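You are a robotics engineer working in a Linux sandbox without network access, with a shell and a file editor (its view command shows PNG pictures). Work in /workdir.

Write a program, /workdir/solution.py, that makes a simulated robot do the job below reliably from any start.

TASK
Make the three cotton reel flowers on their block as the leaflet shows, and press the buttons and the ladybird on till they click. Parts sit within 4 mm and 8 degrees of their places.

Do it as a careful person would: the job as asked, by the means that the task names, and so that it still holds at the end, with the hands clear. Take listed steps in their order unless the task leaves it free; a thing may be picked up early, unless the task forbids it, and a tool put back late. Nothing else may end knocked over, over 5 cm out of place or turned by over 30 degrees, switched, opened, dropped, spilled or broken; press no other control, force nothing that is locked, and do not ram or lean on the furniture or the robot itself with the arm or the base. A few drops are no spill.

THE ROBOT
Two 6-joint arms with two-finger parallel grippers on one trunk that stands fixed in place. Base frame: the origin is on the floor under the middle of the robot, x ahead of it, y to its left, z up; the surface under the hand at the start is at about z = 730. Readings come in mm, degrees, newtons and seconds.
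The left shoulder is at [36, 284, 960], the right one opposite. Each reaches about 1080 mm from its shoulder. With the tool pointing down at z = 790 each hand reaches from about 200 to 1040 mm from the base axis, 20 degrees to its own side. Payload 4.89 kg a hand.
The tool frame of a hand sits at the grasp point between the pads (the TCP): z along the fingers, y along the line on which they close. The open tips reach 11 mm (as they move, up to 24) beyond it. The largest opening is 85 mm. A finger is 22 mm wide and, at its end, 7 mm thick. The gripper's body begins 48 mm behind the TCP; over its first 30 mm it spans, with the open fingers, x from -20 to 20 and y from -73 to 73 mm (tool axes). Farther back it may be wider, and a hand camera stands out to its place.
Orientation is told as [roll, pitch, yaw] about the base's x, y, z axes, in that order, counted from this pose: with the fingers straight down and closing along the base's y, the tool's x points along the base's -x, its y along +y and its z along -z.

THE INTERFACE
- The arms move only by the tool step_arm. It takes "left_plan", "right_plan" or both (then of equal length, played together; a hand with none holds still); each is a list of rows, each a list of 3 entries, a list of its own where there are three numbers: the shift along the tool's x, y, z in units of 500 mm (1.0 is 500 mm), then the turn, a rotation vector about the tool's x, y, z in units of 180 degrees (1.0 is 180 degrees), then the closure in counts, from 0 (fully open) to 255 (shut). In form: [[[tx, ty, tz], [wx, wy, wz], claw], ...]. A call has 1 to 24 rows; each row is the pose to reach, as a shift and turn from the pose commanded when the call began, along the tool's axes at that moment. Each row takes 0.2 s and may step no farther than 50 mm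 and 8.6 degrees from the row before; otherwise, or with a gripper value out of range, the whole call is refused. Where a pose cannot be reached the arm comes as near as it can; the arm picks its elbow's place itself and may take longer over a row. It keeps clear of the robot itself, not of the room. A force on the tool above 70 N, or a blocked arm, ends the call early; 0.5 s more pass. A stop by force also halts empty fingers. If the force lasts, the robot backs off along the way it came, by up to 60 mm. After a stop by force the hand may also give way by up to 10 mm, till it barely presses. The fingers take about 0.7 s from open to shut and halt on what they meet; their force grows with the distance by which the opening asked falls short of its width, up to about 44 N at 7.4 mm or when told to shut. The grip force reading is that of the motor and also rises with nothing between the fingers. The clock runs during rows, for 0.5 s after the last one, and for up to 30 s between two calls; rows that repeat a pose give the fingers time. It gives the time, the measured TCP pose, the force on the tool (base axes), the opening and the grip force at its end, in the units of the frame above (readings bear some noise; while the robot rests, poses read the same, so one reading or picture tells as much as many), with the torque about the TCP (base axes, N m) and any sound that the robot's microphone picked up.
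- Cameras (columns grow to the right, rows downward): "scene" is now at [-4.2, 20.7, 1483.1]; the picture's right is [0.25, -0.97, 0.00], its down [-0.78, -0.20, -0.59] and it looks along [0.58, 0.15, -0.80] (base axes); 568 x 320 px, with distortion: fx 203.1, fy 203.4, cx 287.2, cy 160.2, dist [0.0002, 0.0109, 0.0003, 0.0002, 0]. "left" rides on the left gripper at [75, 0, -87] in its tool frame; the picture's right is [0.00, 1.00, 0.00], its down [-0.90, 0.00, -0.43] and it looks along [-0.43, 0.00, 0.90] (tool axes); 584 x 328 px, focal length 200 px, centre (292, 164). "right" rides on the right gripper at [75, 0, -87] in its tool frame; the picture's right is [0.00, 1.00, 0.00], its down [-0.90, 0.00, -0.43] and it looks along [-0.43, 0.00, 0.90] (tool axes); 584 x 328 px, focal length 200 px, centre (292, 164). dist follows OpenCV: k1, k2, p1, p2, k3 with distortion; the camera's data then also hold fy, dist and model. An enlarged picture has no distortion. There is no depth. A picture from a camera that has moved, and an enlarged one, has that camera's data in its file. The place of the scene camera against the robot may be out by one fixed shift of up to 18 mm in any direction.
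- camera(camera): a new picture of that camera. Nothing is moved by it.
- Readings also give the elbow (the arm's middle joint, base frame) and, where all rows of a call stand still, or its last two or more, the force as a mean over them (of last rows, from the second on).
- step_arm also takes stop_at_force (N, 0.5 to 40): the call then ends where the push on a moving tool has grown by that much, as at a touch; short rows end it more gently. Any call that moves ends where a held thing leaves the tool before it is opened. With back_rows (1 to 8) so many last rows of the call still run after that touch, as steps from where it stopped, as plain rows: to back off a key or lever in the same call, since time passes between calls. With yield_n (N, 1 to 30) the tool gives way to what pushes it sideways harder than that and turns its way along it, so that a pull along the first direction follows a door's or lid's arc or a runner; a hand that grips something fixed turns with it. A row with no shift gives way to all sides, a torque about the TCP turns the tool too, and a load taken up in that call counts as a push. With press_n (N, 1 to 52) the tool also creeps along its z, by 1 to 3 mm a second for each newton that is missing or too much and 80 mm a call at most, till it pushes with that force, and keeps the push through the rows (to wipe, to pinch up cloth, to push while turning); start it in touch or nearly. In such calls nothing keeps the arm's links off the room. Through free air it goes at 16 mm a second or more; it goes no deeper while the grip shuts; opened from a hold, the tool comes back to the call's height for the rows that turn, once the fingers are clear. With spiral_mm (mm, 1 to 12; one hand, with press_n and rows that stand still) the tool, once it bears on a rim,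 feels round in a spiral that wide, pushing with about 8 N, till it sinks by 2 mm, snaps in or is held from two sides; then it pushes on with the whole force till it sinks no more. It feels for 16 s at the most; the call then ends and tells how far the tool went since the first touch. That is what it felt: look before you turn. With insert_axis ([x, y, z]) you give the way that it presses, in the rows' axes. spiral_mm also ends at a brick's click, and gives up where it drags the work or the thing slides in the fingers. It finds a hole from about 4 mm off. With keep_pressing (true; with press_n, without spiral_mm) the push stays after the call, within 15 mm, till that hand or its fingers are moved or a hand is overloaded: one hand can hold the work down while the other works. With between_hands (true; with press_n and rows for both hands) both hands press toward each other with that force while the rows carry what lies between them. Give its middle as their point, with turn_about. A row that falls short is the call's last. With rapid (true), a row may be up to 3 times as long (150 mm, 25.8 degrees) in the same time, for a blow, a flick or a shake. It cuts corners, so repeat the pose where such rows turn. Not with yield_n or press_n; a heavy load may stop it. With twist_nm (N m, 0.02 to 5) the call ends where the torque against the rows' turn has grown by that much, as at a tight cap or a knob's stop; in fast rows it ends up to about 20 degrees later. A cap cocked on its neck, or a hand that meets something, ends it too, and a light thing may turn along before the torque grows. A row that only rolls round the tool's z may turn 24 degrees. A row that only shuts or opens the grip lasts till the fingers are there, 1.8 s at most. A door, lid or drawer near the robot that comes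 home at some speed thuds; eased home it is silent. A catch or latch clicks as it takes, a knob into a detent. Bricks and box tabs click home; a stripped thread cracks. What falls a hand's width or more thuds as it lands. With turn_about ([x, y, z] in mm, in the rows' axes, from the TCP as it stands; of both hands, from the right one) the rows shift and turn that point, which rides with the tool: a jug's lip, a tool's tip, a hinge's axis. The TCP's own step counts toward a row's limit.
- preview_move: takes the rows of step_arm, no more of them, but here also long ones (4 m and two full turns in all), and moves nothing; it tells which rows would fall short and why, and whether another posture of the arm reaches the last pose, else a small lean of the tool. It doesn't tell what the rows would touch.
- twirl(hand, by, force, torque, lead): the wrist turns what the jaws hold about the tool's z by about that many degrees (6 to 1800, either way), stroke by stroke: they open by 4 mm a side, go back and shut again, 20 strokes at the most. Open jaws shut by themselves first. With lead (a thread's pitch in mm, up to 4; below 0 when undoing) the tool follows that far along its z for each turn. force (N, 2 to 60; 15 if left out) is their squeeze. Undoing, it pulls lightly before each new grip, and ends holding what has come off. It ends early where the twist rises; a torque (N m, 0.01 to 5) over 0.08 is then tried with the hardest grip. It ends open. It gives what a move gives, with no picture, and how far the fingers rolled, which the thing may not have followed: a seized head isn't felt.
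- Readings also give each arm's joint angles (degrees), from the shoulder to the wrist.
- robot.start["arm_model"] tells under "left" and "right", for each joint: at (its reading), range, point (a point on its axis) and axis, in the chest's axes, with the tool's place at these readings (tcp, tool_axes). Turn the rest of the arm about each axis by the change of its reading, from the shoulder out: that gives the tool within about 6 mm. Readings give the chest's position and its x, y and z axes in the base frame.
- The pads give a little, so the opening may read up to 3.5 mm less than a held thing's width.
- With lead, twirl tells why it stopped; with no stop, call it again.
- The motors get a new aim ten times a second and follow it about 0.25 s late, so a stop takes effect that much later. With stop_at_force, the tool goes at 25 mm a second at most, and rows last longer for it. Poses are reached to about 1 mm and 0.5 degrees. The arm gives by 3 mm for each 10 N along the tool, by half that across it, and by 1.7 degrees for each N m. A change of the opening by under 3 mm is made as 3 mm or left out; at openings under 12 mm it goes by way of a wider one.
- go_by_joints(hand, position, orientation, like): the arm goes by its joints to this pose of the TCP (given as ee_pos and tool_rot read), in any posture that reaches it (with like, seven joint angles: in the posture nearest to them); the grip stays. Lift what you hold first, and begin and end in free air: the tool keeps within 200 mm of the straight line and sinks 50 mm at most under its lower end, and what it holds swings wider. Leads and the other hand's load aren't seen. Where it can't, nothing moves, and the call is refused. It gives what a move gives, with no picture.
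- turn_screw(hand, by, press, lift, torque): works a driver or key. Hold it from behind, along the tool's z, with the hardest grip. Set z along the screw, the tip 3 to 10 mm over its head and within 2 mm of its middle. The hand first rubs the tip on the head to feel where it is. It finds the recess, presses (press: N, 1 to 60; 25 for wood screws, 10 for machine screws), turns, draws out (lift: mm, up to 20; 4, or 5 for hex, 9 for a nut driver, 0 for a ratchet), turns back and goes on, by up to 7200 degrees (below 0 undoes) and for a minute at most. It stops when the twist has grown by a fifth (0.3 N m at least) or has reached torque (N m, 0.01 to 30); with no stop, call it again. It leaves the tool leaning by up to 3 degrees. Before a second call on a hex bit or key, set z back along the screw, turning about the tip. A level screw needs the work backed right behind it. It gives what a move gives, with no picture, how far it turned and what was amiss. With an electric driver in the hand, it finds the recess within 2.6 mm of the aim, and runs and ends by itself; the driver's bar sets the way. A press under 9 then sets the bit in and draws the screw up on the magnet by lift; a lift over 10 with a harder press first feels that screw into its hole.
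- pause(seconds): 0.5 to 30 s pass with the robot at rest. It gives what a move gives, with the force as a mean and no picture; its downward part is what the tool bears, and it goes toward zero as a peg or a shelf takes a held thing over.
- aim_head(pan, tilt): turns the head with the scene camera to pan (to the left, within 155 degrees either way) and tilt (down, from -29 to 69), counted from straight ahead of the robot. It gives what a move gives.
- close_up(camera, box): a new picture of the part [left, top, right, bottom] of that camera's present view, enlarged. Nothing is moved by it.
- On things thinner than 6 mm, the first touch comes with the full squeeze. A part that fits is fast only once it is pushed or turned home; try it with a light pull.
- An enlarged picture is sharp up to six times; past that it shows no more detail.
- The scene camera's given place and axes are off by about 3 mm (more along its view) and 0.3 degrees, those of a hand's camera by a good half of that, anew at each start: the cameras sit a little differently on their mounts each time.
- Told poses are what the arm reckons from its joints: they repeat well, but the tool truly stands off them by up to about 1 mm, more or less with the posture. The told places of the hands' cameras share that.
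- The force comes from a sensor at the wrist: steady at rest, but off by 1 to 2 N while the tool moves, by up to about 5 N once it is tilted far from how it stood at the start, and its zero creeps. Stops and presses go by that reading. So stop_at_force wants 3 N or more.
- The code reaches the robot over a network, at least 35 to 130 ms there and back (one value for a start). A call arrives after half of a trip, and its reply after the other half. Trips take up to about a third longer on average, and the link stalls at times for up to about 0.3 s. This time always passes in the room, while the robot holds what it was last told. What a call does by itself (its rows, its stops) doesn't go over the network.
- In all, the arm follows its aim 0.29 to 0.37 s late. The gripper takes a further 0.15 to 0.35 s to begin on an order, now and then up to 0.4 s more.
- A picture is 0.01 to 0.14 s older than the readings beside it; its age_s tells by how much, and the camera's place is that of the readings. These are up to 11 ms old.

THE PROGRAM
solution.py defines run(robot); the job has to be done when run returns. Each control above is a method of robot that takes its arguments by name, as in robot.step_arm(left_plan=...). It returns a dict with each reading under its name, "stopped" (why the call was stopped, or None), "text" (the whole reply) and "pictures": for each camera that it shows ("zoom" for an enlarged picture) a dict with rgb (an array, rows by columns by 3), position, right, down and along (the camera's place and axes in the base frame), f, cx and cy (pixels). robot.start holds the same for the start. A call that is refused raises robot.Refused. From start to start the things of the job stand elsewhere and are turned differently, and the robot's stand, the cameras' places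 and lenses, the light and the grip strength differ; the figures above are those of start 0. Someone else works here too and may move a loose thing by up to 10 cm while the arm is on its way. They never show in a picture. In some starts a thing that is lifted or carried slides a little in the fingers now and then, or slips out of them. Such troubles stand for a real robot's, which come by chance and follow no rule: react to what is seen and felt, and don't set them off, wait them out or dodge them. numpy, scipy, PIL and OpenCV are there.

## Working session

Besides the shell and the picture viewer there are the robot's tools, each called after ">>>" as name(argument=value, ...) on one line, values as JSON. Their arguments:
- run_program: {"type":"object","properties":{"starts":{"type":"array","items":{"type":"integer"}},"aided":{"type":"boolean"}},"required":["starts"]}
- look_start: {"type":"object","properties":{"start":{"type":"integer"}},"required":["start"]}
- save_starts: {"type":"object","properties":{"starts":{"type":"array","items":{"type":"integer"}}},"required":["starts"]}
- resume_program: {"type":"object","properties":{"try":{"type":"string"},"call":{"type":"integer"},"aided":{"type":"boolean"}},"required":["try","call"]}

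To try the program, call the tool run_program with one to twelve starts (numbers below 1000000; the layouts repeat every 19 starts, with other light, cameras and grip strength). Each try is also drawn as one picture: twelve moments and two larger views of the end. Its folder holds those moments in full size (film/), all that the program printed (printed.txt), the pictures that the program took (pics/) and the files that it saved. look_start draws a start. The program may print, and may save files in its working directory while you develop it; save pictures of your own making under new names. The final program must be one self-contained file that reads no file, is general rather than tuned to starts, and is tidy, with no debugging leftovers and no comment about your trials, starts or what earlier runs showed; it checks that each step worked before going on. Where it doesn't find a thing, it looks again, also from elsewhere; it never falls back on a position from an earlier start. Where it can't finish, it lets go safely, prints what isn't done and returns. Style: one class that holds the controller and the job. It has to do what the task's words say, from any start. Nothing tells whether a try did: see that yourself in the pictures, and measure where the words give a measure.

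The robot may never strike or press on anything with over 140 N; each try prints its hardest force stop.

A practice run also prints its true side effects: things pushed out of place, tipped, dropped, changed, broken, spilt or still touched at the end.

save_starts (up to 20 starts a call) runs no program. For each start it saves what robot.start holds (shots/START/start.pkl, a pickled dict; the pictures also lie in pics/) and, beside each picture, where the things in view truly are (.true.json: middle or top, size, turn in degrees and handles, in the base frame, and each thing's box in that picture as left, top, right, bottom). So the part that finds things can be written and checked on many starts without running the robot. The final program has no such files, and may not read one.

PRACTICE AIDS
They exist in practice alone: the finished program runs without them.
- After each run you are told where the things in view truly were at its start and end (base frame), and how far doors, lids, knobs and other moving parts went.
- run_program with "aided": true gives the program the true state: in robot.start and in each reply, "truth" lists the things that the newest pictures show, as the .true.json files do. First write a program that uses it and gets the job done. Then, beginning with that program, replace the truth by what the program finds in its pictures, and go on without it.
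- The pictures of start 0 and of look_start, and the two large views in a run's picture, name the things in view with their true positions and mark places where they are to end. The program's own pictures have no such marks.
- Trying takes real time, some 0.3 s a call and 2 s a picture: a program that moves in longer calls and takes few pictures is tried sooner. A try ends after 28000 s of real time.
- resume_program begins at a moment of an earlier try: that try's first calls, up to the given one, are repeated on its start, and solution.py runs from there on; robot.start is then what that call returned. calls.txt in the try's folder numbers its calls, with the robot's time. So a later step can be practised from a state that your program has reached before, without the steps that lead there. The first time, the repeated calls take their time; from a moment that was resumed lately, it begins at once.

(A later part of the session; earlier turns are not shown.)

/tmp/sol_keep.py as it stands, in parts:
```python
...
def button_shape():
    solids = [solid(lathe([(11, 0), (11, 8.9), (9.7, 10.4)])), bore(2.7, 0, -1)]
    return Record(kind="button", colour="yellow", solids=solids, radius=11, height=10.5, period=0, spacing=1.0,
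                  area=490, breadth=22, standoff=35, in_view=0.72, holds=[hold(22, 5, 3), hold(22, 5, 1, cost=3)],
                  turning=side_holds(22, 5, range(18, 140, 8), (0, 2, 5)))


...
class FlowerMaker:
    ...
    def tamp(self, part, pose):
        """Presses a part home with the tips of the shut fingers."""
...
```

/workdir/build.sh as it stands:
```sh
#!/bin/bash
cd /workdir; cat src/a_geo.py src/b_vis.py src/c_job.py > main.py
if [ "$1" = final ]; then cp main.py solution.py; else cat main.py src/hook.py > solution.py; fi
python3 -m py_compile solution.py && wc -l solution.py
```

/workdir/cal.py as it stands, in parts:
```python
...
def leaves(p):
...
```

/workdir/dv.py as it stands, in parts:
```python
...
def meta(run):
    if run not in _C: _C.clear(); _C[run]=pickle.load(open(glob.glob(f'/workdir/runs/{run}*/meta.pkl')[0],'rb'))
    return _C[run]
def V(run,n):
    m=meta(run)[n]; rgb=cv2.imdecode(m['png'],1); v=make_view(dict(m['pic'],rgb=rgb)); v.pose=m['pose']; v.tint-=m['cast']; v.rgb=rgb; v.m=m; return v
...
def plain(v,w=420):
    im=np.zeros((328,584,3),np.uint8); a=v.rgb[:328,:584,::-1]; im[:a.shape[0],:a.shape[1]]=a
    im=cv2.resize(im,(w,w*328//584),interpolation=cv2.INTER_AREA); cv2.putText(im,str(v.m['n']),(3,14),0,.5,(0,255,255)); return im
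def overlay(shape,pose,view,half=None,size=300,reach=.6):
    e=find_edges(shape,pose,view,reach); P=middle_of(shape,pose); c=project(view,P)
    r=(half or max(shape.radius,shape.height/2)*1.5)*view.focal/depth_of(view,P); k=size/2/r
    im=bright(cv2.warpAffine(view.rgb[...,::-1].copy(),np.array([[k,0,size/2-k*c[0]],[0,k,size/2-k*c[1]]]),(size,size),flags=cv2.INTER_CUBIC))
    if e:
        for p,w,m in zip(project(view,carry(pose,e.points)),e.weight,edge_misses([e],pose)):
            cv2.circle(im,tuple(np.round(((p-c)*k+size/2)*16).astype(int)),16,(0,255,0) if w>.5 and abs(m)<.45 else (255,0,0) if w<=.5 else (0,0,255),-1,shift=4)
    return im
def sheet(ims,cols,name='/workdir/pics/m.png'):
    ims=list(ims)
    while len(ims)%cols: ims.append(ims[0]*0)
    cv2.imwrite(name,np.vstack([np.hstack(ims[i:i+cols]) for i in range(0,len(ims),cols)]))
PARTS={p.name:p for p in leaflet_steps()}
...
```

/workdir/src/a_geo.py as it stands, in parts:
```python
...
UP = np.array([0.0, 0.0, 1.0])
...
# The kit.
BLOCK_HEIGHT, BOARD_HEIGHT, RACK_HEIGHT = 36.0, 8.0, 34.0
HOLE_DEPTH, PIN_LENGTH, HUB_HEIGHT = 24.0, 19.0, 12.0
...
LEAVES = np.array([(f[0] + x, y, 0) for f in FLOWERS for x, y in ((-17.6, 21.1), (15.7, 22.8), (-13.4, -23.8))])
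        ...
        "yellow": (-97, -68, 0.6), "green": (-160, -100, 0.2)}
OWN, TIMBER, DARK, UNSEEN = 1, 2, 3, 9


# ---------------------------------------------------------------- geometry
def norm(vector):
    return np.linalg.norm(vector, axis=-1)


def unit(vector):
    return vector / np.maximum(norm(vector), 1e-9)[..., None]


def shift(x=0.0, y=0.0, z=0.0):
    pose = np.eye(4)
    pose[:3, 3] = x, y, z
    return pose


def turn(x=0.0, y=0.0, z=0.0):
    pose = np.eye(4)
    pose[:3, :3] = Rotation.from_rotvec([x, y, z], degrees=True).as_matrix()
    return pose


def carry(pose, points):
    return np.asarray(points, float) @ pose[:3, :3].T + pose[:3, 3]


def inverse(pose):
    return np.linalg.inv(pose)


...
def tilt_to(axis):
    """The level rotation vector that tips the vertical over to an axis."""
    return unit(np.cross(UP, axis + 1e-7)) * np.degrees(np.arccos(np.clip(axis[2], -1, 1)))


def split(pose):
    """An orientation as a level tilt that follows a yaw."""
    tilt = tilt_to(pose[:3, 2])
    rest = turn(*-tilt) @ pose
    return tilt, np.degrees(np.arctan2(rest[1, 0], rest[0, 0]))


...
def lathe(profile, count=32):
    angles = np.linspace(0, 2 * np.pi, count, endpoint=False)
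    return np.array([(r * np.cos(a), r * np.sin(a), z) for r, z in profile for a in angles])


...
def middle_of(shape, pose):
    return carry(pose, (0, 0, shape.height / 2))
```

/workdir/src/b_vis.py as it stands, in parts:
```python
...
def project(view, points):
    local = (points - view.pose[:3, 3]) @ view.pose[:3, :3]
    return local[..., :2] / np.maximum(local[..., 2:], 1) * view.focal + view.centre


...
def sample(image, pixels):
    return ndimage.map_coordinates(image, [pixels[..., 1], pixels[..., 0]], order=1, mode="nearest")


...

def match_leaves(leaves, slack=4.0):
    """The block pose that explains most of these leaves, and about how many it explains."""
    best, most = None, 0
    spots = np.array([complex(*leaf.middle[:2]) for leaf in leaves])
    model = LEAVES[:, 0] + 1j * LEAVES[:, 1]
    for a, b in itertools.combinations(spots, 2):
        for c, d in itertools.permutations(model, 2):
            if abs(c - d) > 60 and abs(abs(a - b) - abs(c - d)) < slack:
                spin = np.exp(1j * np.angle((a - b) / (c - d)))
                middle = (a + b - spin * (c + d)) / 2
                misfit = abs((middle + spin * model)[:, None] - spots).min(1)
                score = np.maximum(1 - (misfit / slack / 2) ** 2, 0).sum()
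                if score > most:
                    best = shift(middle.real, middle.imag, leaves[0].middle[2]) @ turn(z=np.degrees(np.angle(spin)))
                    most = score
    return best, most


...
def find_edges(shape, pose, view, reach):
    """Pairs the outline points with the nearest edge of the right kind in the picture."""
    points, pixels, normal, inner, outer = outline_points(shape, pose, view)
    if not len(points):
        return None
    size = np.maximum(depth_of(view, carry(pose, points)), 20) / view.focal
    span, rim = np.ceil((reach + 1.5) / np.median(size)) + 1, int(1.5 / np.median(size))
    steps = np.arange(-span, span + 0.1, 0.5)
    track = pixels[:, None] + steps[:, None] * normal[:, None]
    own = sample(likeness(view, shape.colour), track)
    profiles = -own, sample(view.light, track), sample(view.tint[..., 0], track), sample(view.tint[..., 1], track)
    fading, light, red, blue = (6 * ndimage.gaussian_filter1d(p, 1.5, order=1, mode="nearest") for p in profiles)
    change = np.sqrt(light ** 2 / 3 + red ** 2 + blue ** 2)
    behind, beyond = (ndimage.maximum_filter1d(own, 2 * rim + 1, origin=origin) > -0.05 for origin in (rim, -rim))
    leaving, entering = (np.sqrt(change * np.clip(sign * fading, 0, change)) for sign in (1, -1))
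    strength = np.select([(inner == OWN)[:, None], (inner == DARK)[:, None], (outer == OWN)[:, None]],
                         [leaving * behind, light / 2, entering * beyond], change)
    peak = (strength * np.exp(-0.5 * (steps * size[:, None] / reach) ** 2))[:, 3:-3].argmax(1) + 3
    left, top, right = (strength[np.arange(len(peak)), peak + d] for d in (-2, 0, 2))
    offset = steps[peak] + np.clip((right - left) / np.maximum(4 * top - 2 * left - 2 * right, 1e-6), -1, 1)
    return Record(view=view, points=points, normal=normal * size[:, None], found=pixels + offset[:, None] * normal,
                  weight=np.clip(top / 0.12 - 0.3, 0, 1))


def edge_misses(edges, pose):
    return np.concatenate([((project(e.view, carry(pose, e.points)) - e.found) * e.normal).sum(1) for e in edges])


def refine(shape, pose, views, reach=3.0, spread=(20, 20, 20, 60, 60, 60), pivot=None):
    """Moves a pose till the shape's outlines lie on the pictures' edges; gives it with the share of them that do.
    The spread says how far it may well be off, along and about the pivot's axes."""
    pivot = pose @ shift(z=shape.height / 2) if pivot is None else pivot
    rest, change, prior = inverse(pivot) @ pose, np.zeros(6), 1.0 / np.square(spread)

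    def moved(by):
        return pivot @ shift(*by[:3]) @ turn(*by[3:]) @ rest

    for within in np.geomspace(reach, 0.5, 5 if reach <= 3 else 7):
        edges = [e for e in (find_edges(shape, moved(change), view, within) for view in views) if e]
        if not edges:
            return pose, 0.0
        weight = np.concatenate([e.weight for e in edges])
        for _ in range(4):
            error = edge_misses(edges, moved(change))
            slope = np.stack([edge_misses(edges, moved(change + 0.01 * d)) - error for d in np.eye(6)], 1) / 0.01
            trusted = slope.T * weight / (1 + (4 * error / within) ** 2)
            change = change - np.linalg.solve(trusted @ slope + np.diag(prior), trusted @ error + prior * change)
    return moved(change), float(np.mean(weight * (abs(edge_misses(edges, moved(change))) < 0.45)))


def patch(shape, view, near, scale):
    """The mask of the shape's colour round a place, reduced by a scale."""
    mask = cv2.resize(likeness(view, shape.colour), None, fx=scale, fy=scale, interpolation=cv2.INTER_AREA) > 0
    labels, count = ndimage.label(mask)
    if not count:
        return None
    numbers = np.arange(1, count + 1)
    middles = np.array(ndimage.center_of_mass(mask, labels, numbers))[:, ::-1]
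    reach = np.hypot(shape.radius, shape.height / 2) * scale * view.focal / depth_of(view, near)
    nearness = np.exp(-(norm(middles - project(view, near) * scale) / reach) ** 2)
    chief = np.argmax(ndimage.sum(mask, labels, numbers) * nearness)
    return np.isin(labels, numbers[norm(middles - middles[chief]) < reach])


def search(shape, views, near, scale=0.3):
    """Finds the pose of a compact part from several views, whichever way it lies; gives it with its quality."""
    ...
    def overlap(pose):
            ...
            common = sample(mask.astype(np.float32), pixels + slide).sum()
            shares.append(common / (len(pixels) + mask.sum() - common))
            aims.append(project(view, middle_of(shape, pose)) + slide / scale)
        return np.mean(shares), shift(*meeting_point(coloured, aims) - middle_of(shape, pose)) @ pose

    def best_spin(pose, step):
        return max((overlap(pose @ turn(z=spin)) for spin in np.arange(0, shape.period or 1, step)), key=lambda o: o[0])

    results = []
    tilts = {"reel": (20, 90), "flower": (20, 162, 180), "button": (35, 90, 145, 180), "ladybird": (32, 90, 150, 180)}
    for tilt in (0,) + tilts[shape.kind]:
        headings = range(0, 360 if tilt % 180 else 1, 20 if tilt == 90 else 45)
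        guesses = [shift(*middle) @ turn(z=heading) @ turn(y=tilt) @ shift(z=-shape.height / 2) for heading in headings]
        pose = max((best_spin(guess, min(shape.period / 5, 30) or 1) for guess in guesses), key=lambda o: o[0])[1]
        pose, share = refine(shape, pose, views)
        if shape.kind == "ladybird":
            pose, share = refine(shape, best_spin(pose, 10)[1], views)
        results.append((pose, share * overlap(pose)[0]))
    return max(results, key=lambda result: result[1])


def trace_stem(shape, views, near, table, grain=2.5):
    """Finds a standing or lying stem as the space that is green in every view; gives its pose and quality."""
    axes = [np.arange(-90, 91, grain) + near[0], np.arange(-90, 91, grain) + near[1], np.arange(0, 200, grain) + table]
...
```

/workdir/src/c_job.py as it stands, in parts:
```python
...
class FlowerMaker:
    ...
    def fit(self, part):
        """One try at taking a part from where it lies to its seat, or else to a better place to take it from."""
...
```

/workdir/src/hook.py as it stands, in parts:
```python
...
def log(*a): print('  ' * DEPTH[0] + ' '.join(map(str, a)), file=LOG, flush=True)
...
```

>>> resume_program(try="020_start14", call=695, aided=true)

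```text
start 14: the program ran to its end; ended at 857 s after 3 calls; force stops 0; side effects: rf petals c is still touched; picture: runs/023_start14/film.png
truly, at the start (base frame, mm): flower block middle [406.0, 175.0, 751.0], turned -160.0 degrees; short green stem middle [535.0, 372.0, 801.0], turned 90.0 degrees; pink cotton reel middle [374.0, 505.0, 758.0], turned 24.0 degrees; pink tin flower middle [589.0, -157.0, 741.0], turned -127.0 degrees; long green stem middle [535.0, 488.0, 828.0], turned 90.0 degrees; purple cotton reel middle [329.0, 368.0, 758.0], turned 147.0 degrees; purple tin flower middle [478.0, -194.0, 744.0], turned -163.0 degrees; medium green stem middle [535.0, 430.0, 814.0], turned 90.0 degrees; orange cotton reel middle [309.0, 497.0, 758.0], turned -35.0 degrees; orange tin flower middle [469.0, -18.0, 740.0], turned -152.0 degrees; yellow button middle [286.0, -162.0, 741.0], turned 101.0 degrees; yellow button middle [392.0, -248.0, 735.0], turned -40.0 degrees; yellow button middle [311.0, -248.0, 735.0], turned -32.0 degrees; wooden ladybird middle [542.0, -45.0, 745.0], turned 3.0 degrees; flower leaflet middle [676.0, 150.0, 863.0], turned -90.0 degrees; petal board middle [440.0, -130.0, 734.0], turned -90.0 degrees
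truly, at the end (base frame, mm): flower block middle [406.0, 176.0, 751.0], turned -160.0 degrees; short green stem middle [483.0, 204.0, 799.0], turned 33.0 degrees; pink cotton reel middle [483.0, 205.0, 786.0], turned -72.0 degrees; pink tin flower middle [483.0, 204.0, 843.0], turned -100.0 degrees; long green stem middle [406.0, 176.0, 826.0], turned 37.0 degrees; purple tin flower middle [406.0, 176.0, 898.0], turned -115.0 degrees; medium green stem middle [329.0, 151.0, 812.0], turned 36.0 degrees; orange cotton reel middle [329.0, 149.0, 786.0], turned -100.0 degrees; orange tin flower middle [327.0, 154.0, 889.0], turned 148.0 degrees; yellow button middle [286.0, -162.0, 741.0], turned 101.0 degrees; yellow button middle [392.0, -248.0, 735.0], turned -40.0 degrees; yellow button middle [311.0, -248.0, 735.0], turned -32.0 degrees; wooden ladybird middle [359.0, 186.0, 774.0], turned -161.0 degrees; petal board middle [440.0, -130.0, 734.0], turned -90.0 degrees; stem board middle [440.0, 430.0, 747.0], turned -90.0 degrees; flower leaflet middle [676.0, 150.0, 863.0], turned -90.0 degrees
[327.6, 147.6, 910.8] [-0.1, -0.2, 1.3] 14.7 839.5 ["stopped in row 7 (right hand): the force on the tool changed by as much as was asked; the commanded pose now lies on the row's line, as far along as t"]
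[('flower block', [406.0, 176.0, 751.0], -160.0, 0), ('pink tin flo', [483.0, 204.0, 843.0], -100.0, 0), ('long green s', [406.0, 176.0, 826.0], 37.0, 0), ('purple tin f', [406.0, 176.0, 898.0], -115.0, 0), ('medium green', [329.0, 148.0, 812.0], 23.0, 0), ('orange tin f', [327.0, 148.0, 889.0], 149.0, 0)]
[327.9, 153.5, 910.4] [-1.1, 0.2, 5.9] 14.7 856.9 ['the right tool went since the first touch: [0.4, 5.6, -0.2]']
[('flower block', [406.0, 176.0, 751.0], -160.0, 0), ('pink tin flo', [483.0, 204.0, 843.0], -100.0, 0), ('long green s', [406.0, 176.0, 826.0], 37.0, 0), ('purple tin f', [406.0, 176.0, 898.0], -115.0, 0), ('medium green', [329.0, 151.0, 812.0], 36.0, 3), ('orange tin f', [327.0, 154.0, 889.0], 148.0, 0)]
```

```bash
cd /workdir && grep -B8 -A6 "pic 167" runs/017_start1/log.txt | grep -v "things\|block <P" | cut -c1-170; echo; grep -B7 -A8 "pic 265" runs/020_start3/log.txt | grep -v "things\|block <P"| cut -c1-170; echo; grep -B7 -A3 "pic 191" runs/020_start14/log.txt | grep -v "things\|block <P"| cut -c1-170;  echo; grep -B3 -A3 "pic 37$" runs/017_start0/log.txt | grep -v "things\|block <P"| cut -c1-170
```

```text
    = <P [ 610.8 -115.   738. ] t0.0 y37.1>
  > pick button on the pink flower <T [ 610.8 -115.   764.1] t0.0 y20.5> #644 right
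    ~ refine button [164] by [-0.1 -0.1 -0. ] [0. 0. 0.] share 0.97 err [-0.3 -0.1  0.2] tilt 0.0/0 yaw 0.0
    - feel <T [ 610.7 -115.1  764.1] t0.0 y20.5> = 1.14
    - feel <T [ 611.1 -114.2  799.7] t0.1 y20.0> 5.00 15.00 = 0.63
    = True
  > insert button on the pink flower #651 right
    > find_mouth button on the pink flower #651 right
      !! SLID button on the pink flower tool frame [-0.4  0.3 -2.9] tilt 1 0 pic 167
      !! SLID button on the pink flower tool frame [-0.4  0.3 -2.9] tilt 1 0 pic 168
      - find_block [2] = True
      > inspect pink flower [2] #659 right
        ~ refine flower [166, 168] by [-0.3  0.5 -0.8] [ 0.1  0.2 -0.4] share 0.93 err [-0.1  0.1 -0.6] tilt 0.2/0 yaw 0.3
        ~ refine flower [166, 168] by [-0.3  0.5 -0.8] [ 0.1  0.2 19.6] share 0.93 err [-0.1  0.1 -0.6] tilt 0.2/0 yaw 0.3
        ~ refine flower [166, 168] by [-0.2 -3.  -0.6] [ -0.2  -0.2 -10.5] share 0.21 err [ 0.1 -3.4 -0.4] tilt 0.3/0 yaw 10.3

      > inspect purple flower [2] #845 right
        ~ refine flower [262, 264] by [-0.1  0.7 -1. ] [-0.1  0.3  0.3] share 0.95 err [ 1.2 -0.4 -0.4] tilt 0.3/0 yaw -0.2
        ~ refine flower [262, 264] by [-0.1  0.7 -1. ] [-0.2  0.2 15.3] share 0.95 err [ 1.2 -0.4 -0.4] tilt 0.3/0 yaw -0.2
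        ~ refine flower [262, 264] by [-0.1  0.7 -1. ] [ -0.1   0.3 -14.7] share 0.95 err [ 1.2 -0.4 -0.4] tilt 0.3/0 yaw -0.2
        = (<P [557.2 203.5 891.6] t0.3 y104.8> 0.95)
      = [557.1 203.6 910.6]
    > check_grip #848 right
      !! SLID button on the purple flower tool frame [ 0.6  0.4 -3.3] tilt 0 0 pic 265
      ~ refine button [265] by [ 0.3 -0.2  0. ] [ 0.1 -0.1  0. ] share 0.47 err [ 1.  -0.1 -3.3] tilt 0.1/0 yaw 0.0
      ~ refine button [265] by [0.9 0.6 1.3] [ 2.3 -1.7  0. ] share 0.82 err [ 1.6  0.6 -2. ] tilt 2.8/0 yaw 0.0
> recover #849 right
  > set_down [7] #849 right
    #854 {'stop_at_force': 5.0} [404.4, 251.9, 755.1] F [0.1, -1.1, 2.0] op 21.7 stopped in row 9 (right hand): the force on the tool changed by as much as was asked; the
    - feel <T [404.1 251.8 745.2] t2.9 y54.3> 3.00 = 9.91
    > let_go 35 #854 right
      - feel <T [404.3 251.9 790.1] t2.9 y54.3> 5.00 10.00 = 0.40

  > pick orange flower <T [453.   19.7 759.7] t0.0 y37.4> #619 right
    ~ refine flower [190] by [-0.1  0.2  0. ] [ 0.  -0.   0.1] share 0.92 err [ 1.  -0.1 -0.4] tilt 0.0/0 yaw 0.4
    - feel <T [453.   19.9 759.7] t0.0 y37.5> = 0.57
    - feel <T [452.7  20.4 794.8] t0.2 y37.6> 5.00 15.00 = 0.24
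    = True
  > insert orange flower #626 right
    > find_mouth orange flower #626 right
      !! SLID orange flower tool frame [ 0.8  1.7 -2.7] tilt 1 0 pic 191
      !! SLID orange flower tool frame [ 0.8  1.7 -2.7] tilt 1 0 pic 192
      !! SLID orange flower tool frame [ 1.   1.8 -2.3] tilt 1 0 pic 193
      !! SLID orange flower tool frame [ 0.2  1.2 -2.3] tilt 1 0 pic 194

    = True
  > insert short stem #116 left
    > find_mouth short stem #116 left
      !! SLID short stem tool frame [ 0.4  0.2 -5.5] tilt 0 0 pic 37
      !! SLID short stem tool frame [ 0.3 -0.5 -6. ] tilt 0 0 pic 38
      - find_block [2] = True
      = [386.4 142.4 766.2]
```

```bash
cd /workdir
python3 dv.py 020_start16 89 90 91 77 78 79
```

```text
(no output)
```

View /workdir/pics/m.png

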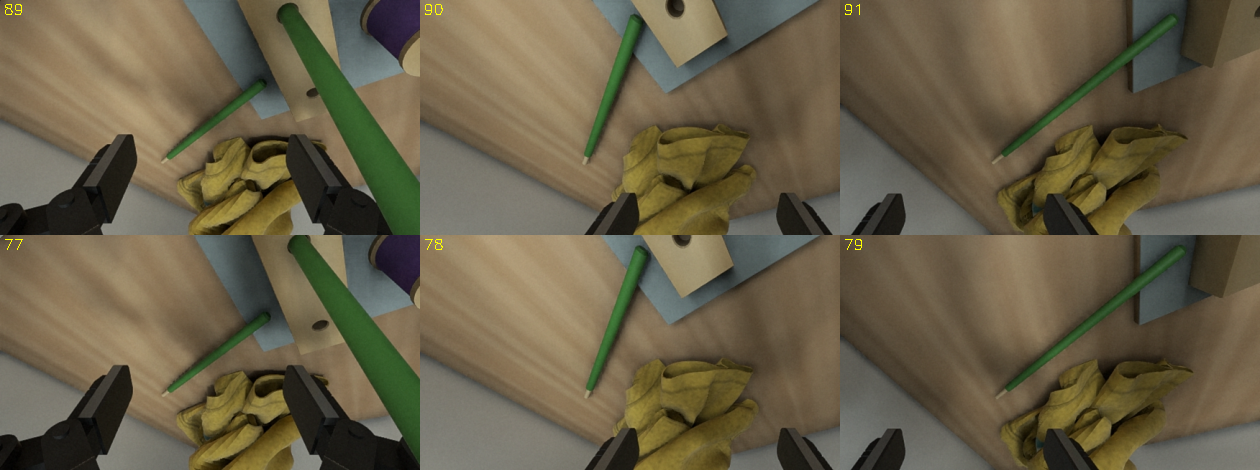

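```bash
cd /workdir && rm -rf src_v2 && cp -r src src_v2 && python3 - <<'E'
import re
p='/workdir/src/b_vis.py'; s=open(p).read()
def rep(a,b):
    global s
    assert s.count(a)==1,(s.count(a),a); s=s.replace(a,b)

# block matching
rep('''def match_leaves(leaves, slack=4.0):
    """The block pose that explains most of these leaves, and about how many it explains."""
    best, most = None, 0
    spots = np.array([complex(*leaf.middle[:2]) for leaf in leaves])
    model = LEAVES[:, 0] + 1j * LEAVES[:, 1]
    for a, b in itertools.combinations(spots, 2):
        for c, d in itertools.permutations(model, 2):
            if abs(c - d) > 60 and abs(abs(a - b) - abs(c - d)) < slack:
                spin = np.exp(1j * np.angle((a - b) / (c - d)))
                middle = (a + b - spin * (c + d)) / 2
                misfit = abs((middle + spin * model)[:, None] - spots).min(1)
                score = np.maximum(1 - (misfit / slack / 2) ** 2, 0).sum()
                if score > most:
                    best = shift(middle.real, middle.imag, leaves[0].middle[2]) @ turn(z=np.degrees(np.angle(spin)))
                    most = score
    return best, most
''','''def match_leaves(leaves, known=None, slack=4.0):
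    """The block pose that explains most of these leaves, and about how many it explains. The pattern nearly
    repeats itself, so a known pose is only given up for a clearly better one that faces the same way."""
    spots = np.array([complex(*leaf.middle[:2]) for leaf in leaves] or [np.inf])
    model = LEAVES[:, 0] + 1j * LEAVES[:, 1]

    def explained(middle, spin):
        return np.maximum(1 - (abs((middle + spin * model)[:, None] - spots).min(1) / slack / 2) ** 2, 0).sum()

    best, most, bar = known, 0, 0
    if known is not None:
        most = explained(complex(*known[:2, 3]), complex(*known[:2, 0]))
        bar = most + 1.8
    for (a, b), (c, d) in itertools.product(itertools.combinations(spots, 2), itertools.permutations(model, 2)):
        if abs(c - d) > 60 and abs(abs(a - b) - abs(c - d)) < slack:
            spin = np.exp(1j * np.angle((a - b) / (c - d)))
            middle = (a + b - spin * (c + d)) / 2
            score = explained(middle, spin)
            if score > bar and (known is None or (spin / complex(*known[:2, 0])).real > 0):
                best = shift(middle.real, middle.imag, leaves[0].middle[2]) @ turn(z=np.degrees(np.angle(spin)))
                most = bar = score
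    return best, most
''')

# edge bias
rep('''                  weight=np.clip(top / 0.12 - 0.3, 0, 1))''','''                  weight=np.clip(top / 0.12 - 0.3, 0, 1), coloured=inner == OWN)''')
rep('''def edge_misses(edges, pose):
    return np.concatenate([((project(e.view, carry(pose, e.points)) - e.found) * e.normal).sum(1) for e in edges])
''','''def edge_misses(edges, pose, bleed=0.0):
    """How far each outline point lies outside its edge, where the colour bleeds outward by so much."""
    return np.concatenate([((project(e.view, carry(pose, e.points)) - e.found) * e.normal).sum(1) + bleed * e.coloured
                           for e in edges])
''')
rep('''    rest, change, prior = inverse(pivot) @ pose, np.zeros(6), 1.0 / np.square(spread)

    def moved(by):
        return pivot @ shift(*by[:3]) @ turn(*by[3:]) @ rest
''','''    rest, change, prior = inverse(pivot) @ pose, np.zeros(7), 1.0 / np.square([*spread, BLEED])

    def moved(by):
        return pivot @ shift(*by[:3]) @ turn(*by[3:6]) @ rest

    def misses(by):
        return edge_misses(edges, moved(by), by[6])
''')
rep('''            error = edge_misses(edges, moved(change))
            slope = np.stack([edge_misses(edges, moved(change + 0.01 * d)) - error for d in np.eye(6)], 1) / 0.01
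''','''            error = misses(change)
            slope = np.stack([misses(change + 0.01 * d) - error for d in np.eye(7)], 1) / 0.01
''')
rep('''float(np.mean(weight * (abs(edge_misses(edges, moved(change))) < 0.45)))''','''float(np.mean(weight * (abs(misses(change)) < 0.45)))''')

# marks
rep('''def patch(shape, view, near, scale):''','''def contrast(view, inner, outer):
    """How much a view's colour at some points differs from that at others."""
    layers = view.light, view.tint[..., 0], view.tint[..., 1]
    return norm(np.array([np.median(sample(layer, project(view, inner))) - np.median(sample(layer, project(view, outer)))
                          for layer in layers]))


def hole_below(shape, pose, views):
    """Positive if a button's hole is in the face that this pose takes for its underside."""
    votes = 0.0
    for view, (z, sign) in itertools.product(views, ((0, -1), (shape.height, 1))):
        slant = sign * unit(view.pose[:3, 3] - carry(pose, z * UP)) @ pose[:3, 2]
        centre, ring = (carry(pose, lathe([(radius, z)])) for radius in (1.2, 5))
        votes += sign * max(slant - 0.15, 0) * (0.3 - contrast(view, centre, ring))
    return votes


def pin_contrast(shape, pose, views):
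    """How clearly the views show a pin where this pose of a stem has it."""
    pin = carry(pose, np.outer(shape.height - np.arange(3, PIN_LENGTH - 5), UP))
    sides = [6 * unit(np.cross(pose[:3, 2], view.pose[:3, 3] - pin[0])) for view in views]
    return sum(min(contrast(view, pin, pin + side), contrast(view, pin, pin - side)) for view, side in zip(views, sides))


def patch(shape, view, near, scale):''')
rep('''        results.append((pose, share * overlap(pose)[0]))
    return max(results, key=lambda result: result[1])
''','''        results.append((pose, share * overlap(pose)[0]))
    pose, quality = max(results, key=lambda result: result[1])
    if shape.kind == "button" and hole_below(shape, pose, views) < 0:
        pose = refine(shape, pose @ shift(z=shape.height) @ turn(y=180), views)[0]
    return pose, quality
''')
rep('''    results = []
    for way in [axis * np.sign(axis[2])] if abs(axis[2]) > 0.8 else [axis, -axis]:
        shoulder = middle + way * (((body - middle) @ way).max() - 5 * abs(way[2]))
        rough = refine(shape, shift(*shoulder) @ turn(*tilt_to(way)) @ shift(z=PIN_LENGTH - shape.height), views, 6)[0]
        pose, share = max((refine(shape, rough @ shift(z=z), views) for z in (0, -6, 6)), key=lambda fit: fit[1])
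        spare = ((body - pose[:3, 3]) @ way).min()  # the rack hides the foot of a stem that stands in it
        if abs(spare - (20 if way[2] > 0.8 else 0)) < 13:
            results.append((pose, share))
    return max(results, key=lambda result: result[1], default=(None, 0.0))
''','''    results = []
    for way in (axis, -axis):
        shoulder = middle + way * (((body - middle) @ way).max() - 5 * abs(way[2]))
        pose = shift(*shoulder) @ turn(*tilt_to(way)) @ shift(z=PIN_LENGTH - shape.height)
        if way[2] > 0.97 and abs(pose[2, 3] - table - STEM_FOOT) < 11:  # it stands in a hole, which hides its foot
            pose = shift(z=table + STEM_FOOT - pose[2, 3]) @ pose
            return refine(shape, pose, views, 5.0, (20, 20, 0.2, 60, 60, 0.01))
        rough = refine(shape, pose, views, 6.0)[0]
        pose, share = max((refine(shape, rough @ shift(z=z), views) for z in (0, -6, 6)), key=lambda fit: fit[1])
        if abs(((body - pose[:3, 3]) @ way).min()) < 13:
            results.append((pose, share))
    return max(results, key=lambda result: pin_contrast(shape, result[0], views), default=(None, 0.0))
''')
open(p,'w').write(s)

p='/workdir/src/a_geo.py'; s=open(p).read()
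rep('''BLOCK_HEIGHT, BOARD_HEIGHT, RACK_HEIGHT = 36.0, 8.0, 34.0''','''BLOCK_HEIGHT, BOARD_HEIGHT, RACK_HEIGHT, STEM_FOOT = 36.0, 8.0, 34.0, 13.0''')
rep('''OWN, TIMBER, DARK, UNSEEN = 1, 2, 3, 9
''','''OWN, TIMBER, DARK, UNSEEN = 1, 2, 3, 9
BLEED = 0.25  # how far a picture may well show a colour beyond its true edge
''')
open(p,'w').write(s)
E
./build.sh >/dev/null; cat > t_ex.py <<'E'
# offline: re-run examine fits on stored views
import sys; kinds=sys.argv[1].split(','); runs=sys.argv[2:]; sys.argv=sys.argv[:1]
exec(open('/workdir/dv.py').read())
import re
for run in runs:
    L=open(f'/workdir/runs/{run}/log.txt').read().split('\n'); M=meta(run); name=None; seen=set()
    for l in L:
        m=re.match(r'> fit (.*) #',l)
        if m: name=m[1]
        m=re.match(r' *> examine (\w+) \[(.*)\] #(\d+)',l)
        if not m or m[1] not in kinds: continue
        ns=[x['n'] for x in M if x['call']>int(m[3]) and x['stack'][-1]=='examine'][:3]
        if len(ns)<3 or ns[-1]-ns[0]>2: continue
        shape=PARTS[name].shape; views=[V(run,n) for n in ns]; near=np.array(m[2].split(),float)
        key=(name,tuple((near//25).astype(int)))
        if key in seen: continue
        seen.add(key)
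        pose,q=trace_stem(shape,views,near,730.3) if m[1]=='stem' else search(shape,views,near)
        T=[t for v in views for t in v.m['truth'] if shape.kind in t['name']]
        if pose is None or not T: print(run,name,ns,pose is not None,q); continue
        c=middle_of(shape,pose); t=min(T,key=lambda t:norm(c-t['centre']))
        ex=''
        if m[1]=='button': ex='hole %.2f'%hole_below(shape,pose,views)
        if m[1]=='stem' and pose[2,2]<.9: ex='pin %.2f other %.2f'%(pin_contrast(shape,pose,views),pin_contrast(shape,pose@shift(z=shape.height-19)@turn(y=180),views))
        print(run[4:],name[:12],'q %.2f'%q,(c-t['centre']).round(1),'tilt %.1f/%d'%(norm(split(pose)[0]),t['tilt']),ex,flush=True)
E
python3 t_ex.py stem 020_start16 020_start8 020_start2 020_start4 020_start3 > o1.txt 2>&1 & python3 t_ex.py button 020_start3 020_start14 017_start0 017_start1 > o2.txt 2>&1; wait; cat o1.txt o2.txt
```

```text
start16 short stem q 0.69 [-0.1 -0.2 -0.7] tilt 0.2/0 
start16 long stem q 0.79 [-0.1 -0.1 -0.2] tilt 0.1/0 
start16 long stem q 0.73 [0.2 0.  0.4] tilt 93.6/94 pin 0.38 other 0.07
start8 short stem q 0.74 [ 0.5 -0.4 -0.7] tilt 0.2/0 
start8 long stem q 0.75 [-0.1 -0.1 -0.2] tilt 0.1/0 
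020_start8 long stem [87, 88, 89] False 0.0
start8 long stem q 0.89 [-0.2 -0.1 -0.6] tilt 86.5/86 pin 1.00 other 0.18
start8 long stem q 0.87 [-14.7 -13.7  -1.4] tilt 93.4/86 pin 0.77 other 1.27
start2 short stem q 0.75 [-0.2  0.7 -0.7] tilt 0.2/0 
start2 long stem q 0.83 [-0.1  0.4 -0.2] tilt 0.1/0 
start2 long stem q 0.89 [ 0.2  0.4 -0.1] tilt 102.7/103 pin 0.47 other 0.10
start4 short stem q 0.62 [-0.3 -0.5 -0.7] tilt 0.2/0 
start4 long stem q 0.82 [ 0.1 -0.  -0.2] tilt 0.2/0 
020_start4 long stem [86, 87, 88] False 0.0
020_start4 long stem [104, 105, 106] False 0.0
start4 long stem q 0.93 [-0.5 -0.6  0.1] tilt 88.5/88 pin 1.34 other 0.52
start4 long stem q 0.92 [-0.5 -0.6  0.4] tilt 88.5/88 pin 1.33 other 0.38
start4 long stem q 0.77 [-0.2  0.2  0.7] tilt 88.5/88 pin 1.19 other 0.22
start4 long stem q 0.80 [-0.3  0.4  0.7] tilt 88.5/88 pin 1.21 other 0.18
start3 short stem q 0.70 [-0.4  0.2 -0.7] tilt 0.2/0 
start3 long stem q 0.77 [-0.5  0.2 -0.2] tilt 0.2/0 
start3 medium stem q 0.72 [-0.2  0.  -0.2] tilt 0.2/0 
start3 button on th q 0.91 [ 0.2  0.  -0.3] tilt 38.6/40 hole 0.44
start3 button on th q 0.82 [ 0.5 -0.1  0.3] tilt 1.7/0 hole 0.61
start3 button on th q 0.85 [ 0.5 -0.1  0.3] tilt 0.8/0 hole 0.61
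start3 button on th q 0.85 [0.7 0.  0.5] tilt 1.8/0 hole 0.56
start3 button on th q 0.91 [ 0.5 -0.4  0.6] tilt 1.4/0 hole 0.63
start3 button on th q 0.89 [0.3 0.  0.5] tilt 1.1/0 hole 0.63
start3 button on th q 0.90 [0.7 0.  0.6] tilt 1.0/0 hole 0.64
start3 button on th q 0.73 [ 0.5 -0.  -0.9] tilt 89.3/90 hole 0.27
020_start3 button on the orange flower [352, 353, 354] True 0.9108335755300645
start3 button on th q 0.83 [0.4 0.9 1. ] tilt 178.9/180 hole 3.36
start3 button on th q 0.86 [-0.2  0.6  1. ] tilt 179.7/180 hole 3.50
020_start3 button on the orange flower [621, 622, 623] True 0.832411776975901
start14 button on th q 0.89 [0.3 0.1 0.9] tilt 1.5/0 hole 0.62
start14 button on th q 0.71 [0.3 0.1 0.7] tilt 0.8/0 hole 0.63
start14 button on th q 0.75 [0.1 0.1 0.6] tilt 85.9/90 hole 0.12
start14 button on th q 0.88 [ 0.1 -0.5  0.9] tilt 1.4/0 hole 0.51
start0 button on th q 0.90 [0.2 0.3 0.3] tilt 0.5/0 hole 0.63
start0 button on th q 0.90 [ 0.2 -0.1  0.3] tilt 1.7/0 hole 0.63
start0 button on th q 0.80 [-0.1 -0.1  0.4] tilt 0.9/0 hole 0.64
start1 button on th q 0.80 [-0.2 -0.   0.2] tilt 0.9/0 hole 0.64
start1 button on th q 0.78 [-0.2 -0.3  0.6] tilt 0.6/0 hole 0.62
start1 button on th q 0.78 [-0.4  0.4  0.3] tilt 0.9/0 hole 0.63
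```

```bash
cd /workdir && cat > /tmp/a.py <<'E'
import sys; sys.argv=sys.argv[:1]
exec(open('/workdir/dv.py').read())
shape=button_shape()
def show(run,ns,near):
    views=[V(run,n) for n in ns]; pose,q=search(shape,views,np.array(near,float)); print(run,pose[:3,3],pose[:3,2],q)
    for view,(z,sign) in itertools.product(views,((0,-1),(shape.height,1))):
        slant = sign * unit(view.pose[:3, 3] - carry(pose, z * UP)) @ pose[:3, 2]
        centre, ring = (carry(pose, lathe([(radius, z)])) for radius in (1.2, 5))
        if slant>0: print('  face',z,'slant %.2f contrast %.2f'%(slant,contrast(view,centre,ring)))
    return [overlay(shape,pose,v,size=200) for v in views]
ims=show('020_start3',(340,341,342),(391,-75,741))
M=meta('020_start14'); ns=[m['n'] for m in M if m['stack'][-1]=='examine' and norm(m['point'][:2]-(286,-162))<25][:3]
ims+=show('020_start14',ns,(286,-162,741))
sheet(ims,6,'/workdir/pics/a.png')
ims=[plain(V('020_start8',n),400) for n in (87,88,89)]+[plain(V('020_start4',n),400) for n in (86,87,88)]
sheet(ims,3,'/workdir/pics/b.png')
a=cv2.imread('/workdir/pics/a.png'); b=cv2.imread('/workdir/pics/b.png'); cv2.imwrite('/workdir/pics/m.png',np.vstack([a,b]))
E
python3 /tmp/a.py; grep "examine stem\|trace_stem" runs/020_start8/log.txt | cut -c1-120 | sed -n 5,16p
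```

```text
020_start3 [386.49 -73.51 740.09] [ 0.96 -0.29  0.01] 0.732703636413278
  face 0 slant 0.37 contrast 0.94
  face 10.5 slant 0.28 contrast 0.11
  face 0 slant 0.29 contrast 1.03
020_start14 [ 291.25 -160.78  741.22] [-0.98 -0.21  0.07] 0.7512230745788729
  face 10.5 slant 0.31 contrast 0.09
  face 0 slant 0.09 contrast 0.32
  face 10.5 slant 0.47 contrast 0.03
    > examine stem [716.4 353.4 743.8] #352 left
      - trace_stem stem [3] [716.4 353.4 743.8] = (None 0.00)
    > examine stem [733.  542.6 743.8] #361 left
      - trace_stem stem [3] [733.  542.6 743.8] = (<P [632.3 486.9 767.2] t86.5 y115.2> 0.89)
      - trace_stem stem [3] [692.7 545.8 772.4] = (<P [632.4 486.9 766.9] t86.6 y142.5> 0.89)
    > examine stem [694.6 553.8 743.8] #427 left
      - trace_stem stem [3] [694.6 553.8 743.8] = (<P [738.5 591.2 776.5] t93.4 y6.1> 0.87)
      - trace_stem stem [3] [678.2 532.3 771.5] = (<P [632.3 487.3 767.6] t86.7 y-144.3> 0.84)
    > examine stem [717.4 352.7 743.8] #495 left
      - trace_stem stem [3] [717.4 352.7 743.8] = (None 0.00)
    > examine stem [733.7 542.9 743.8] #504 left
    > examine stem [695.3 554.2 743.8] #547 left
```

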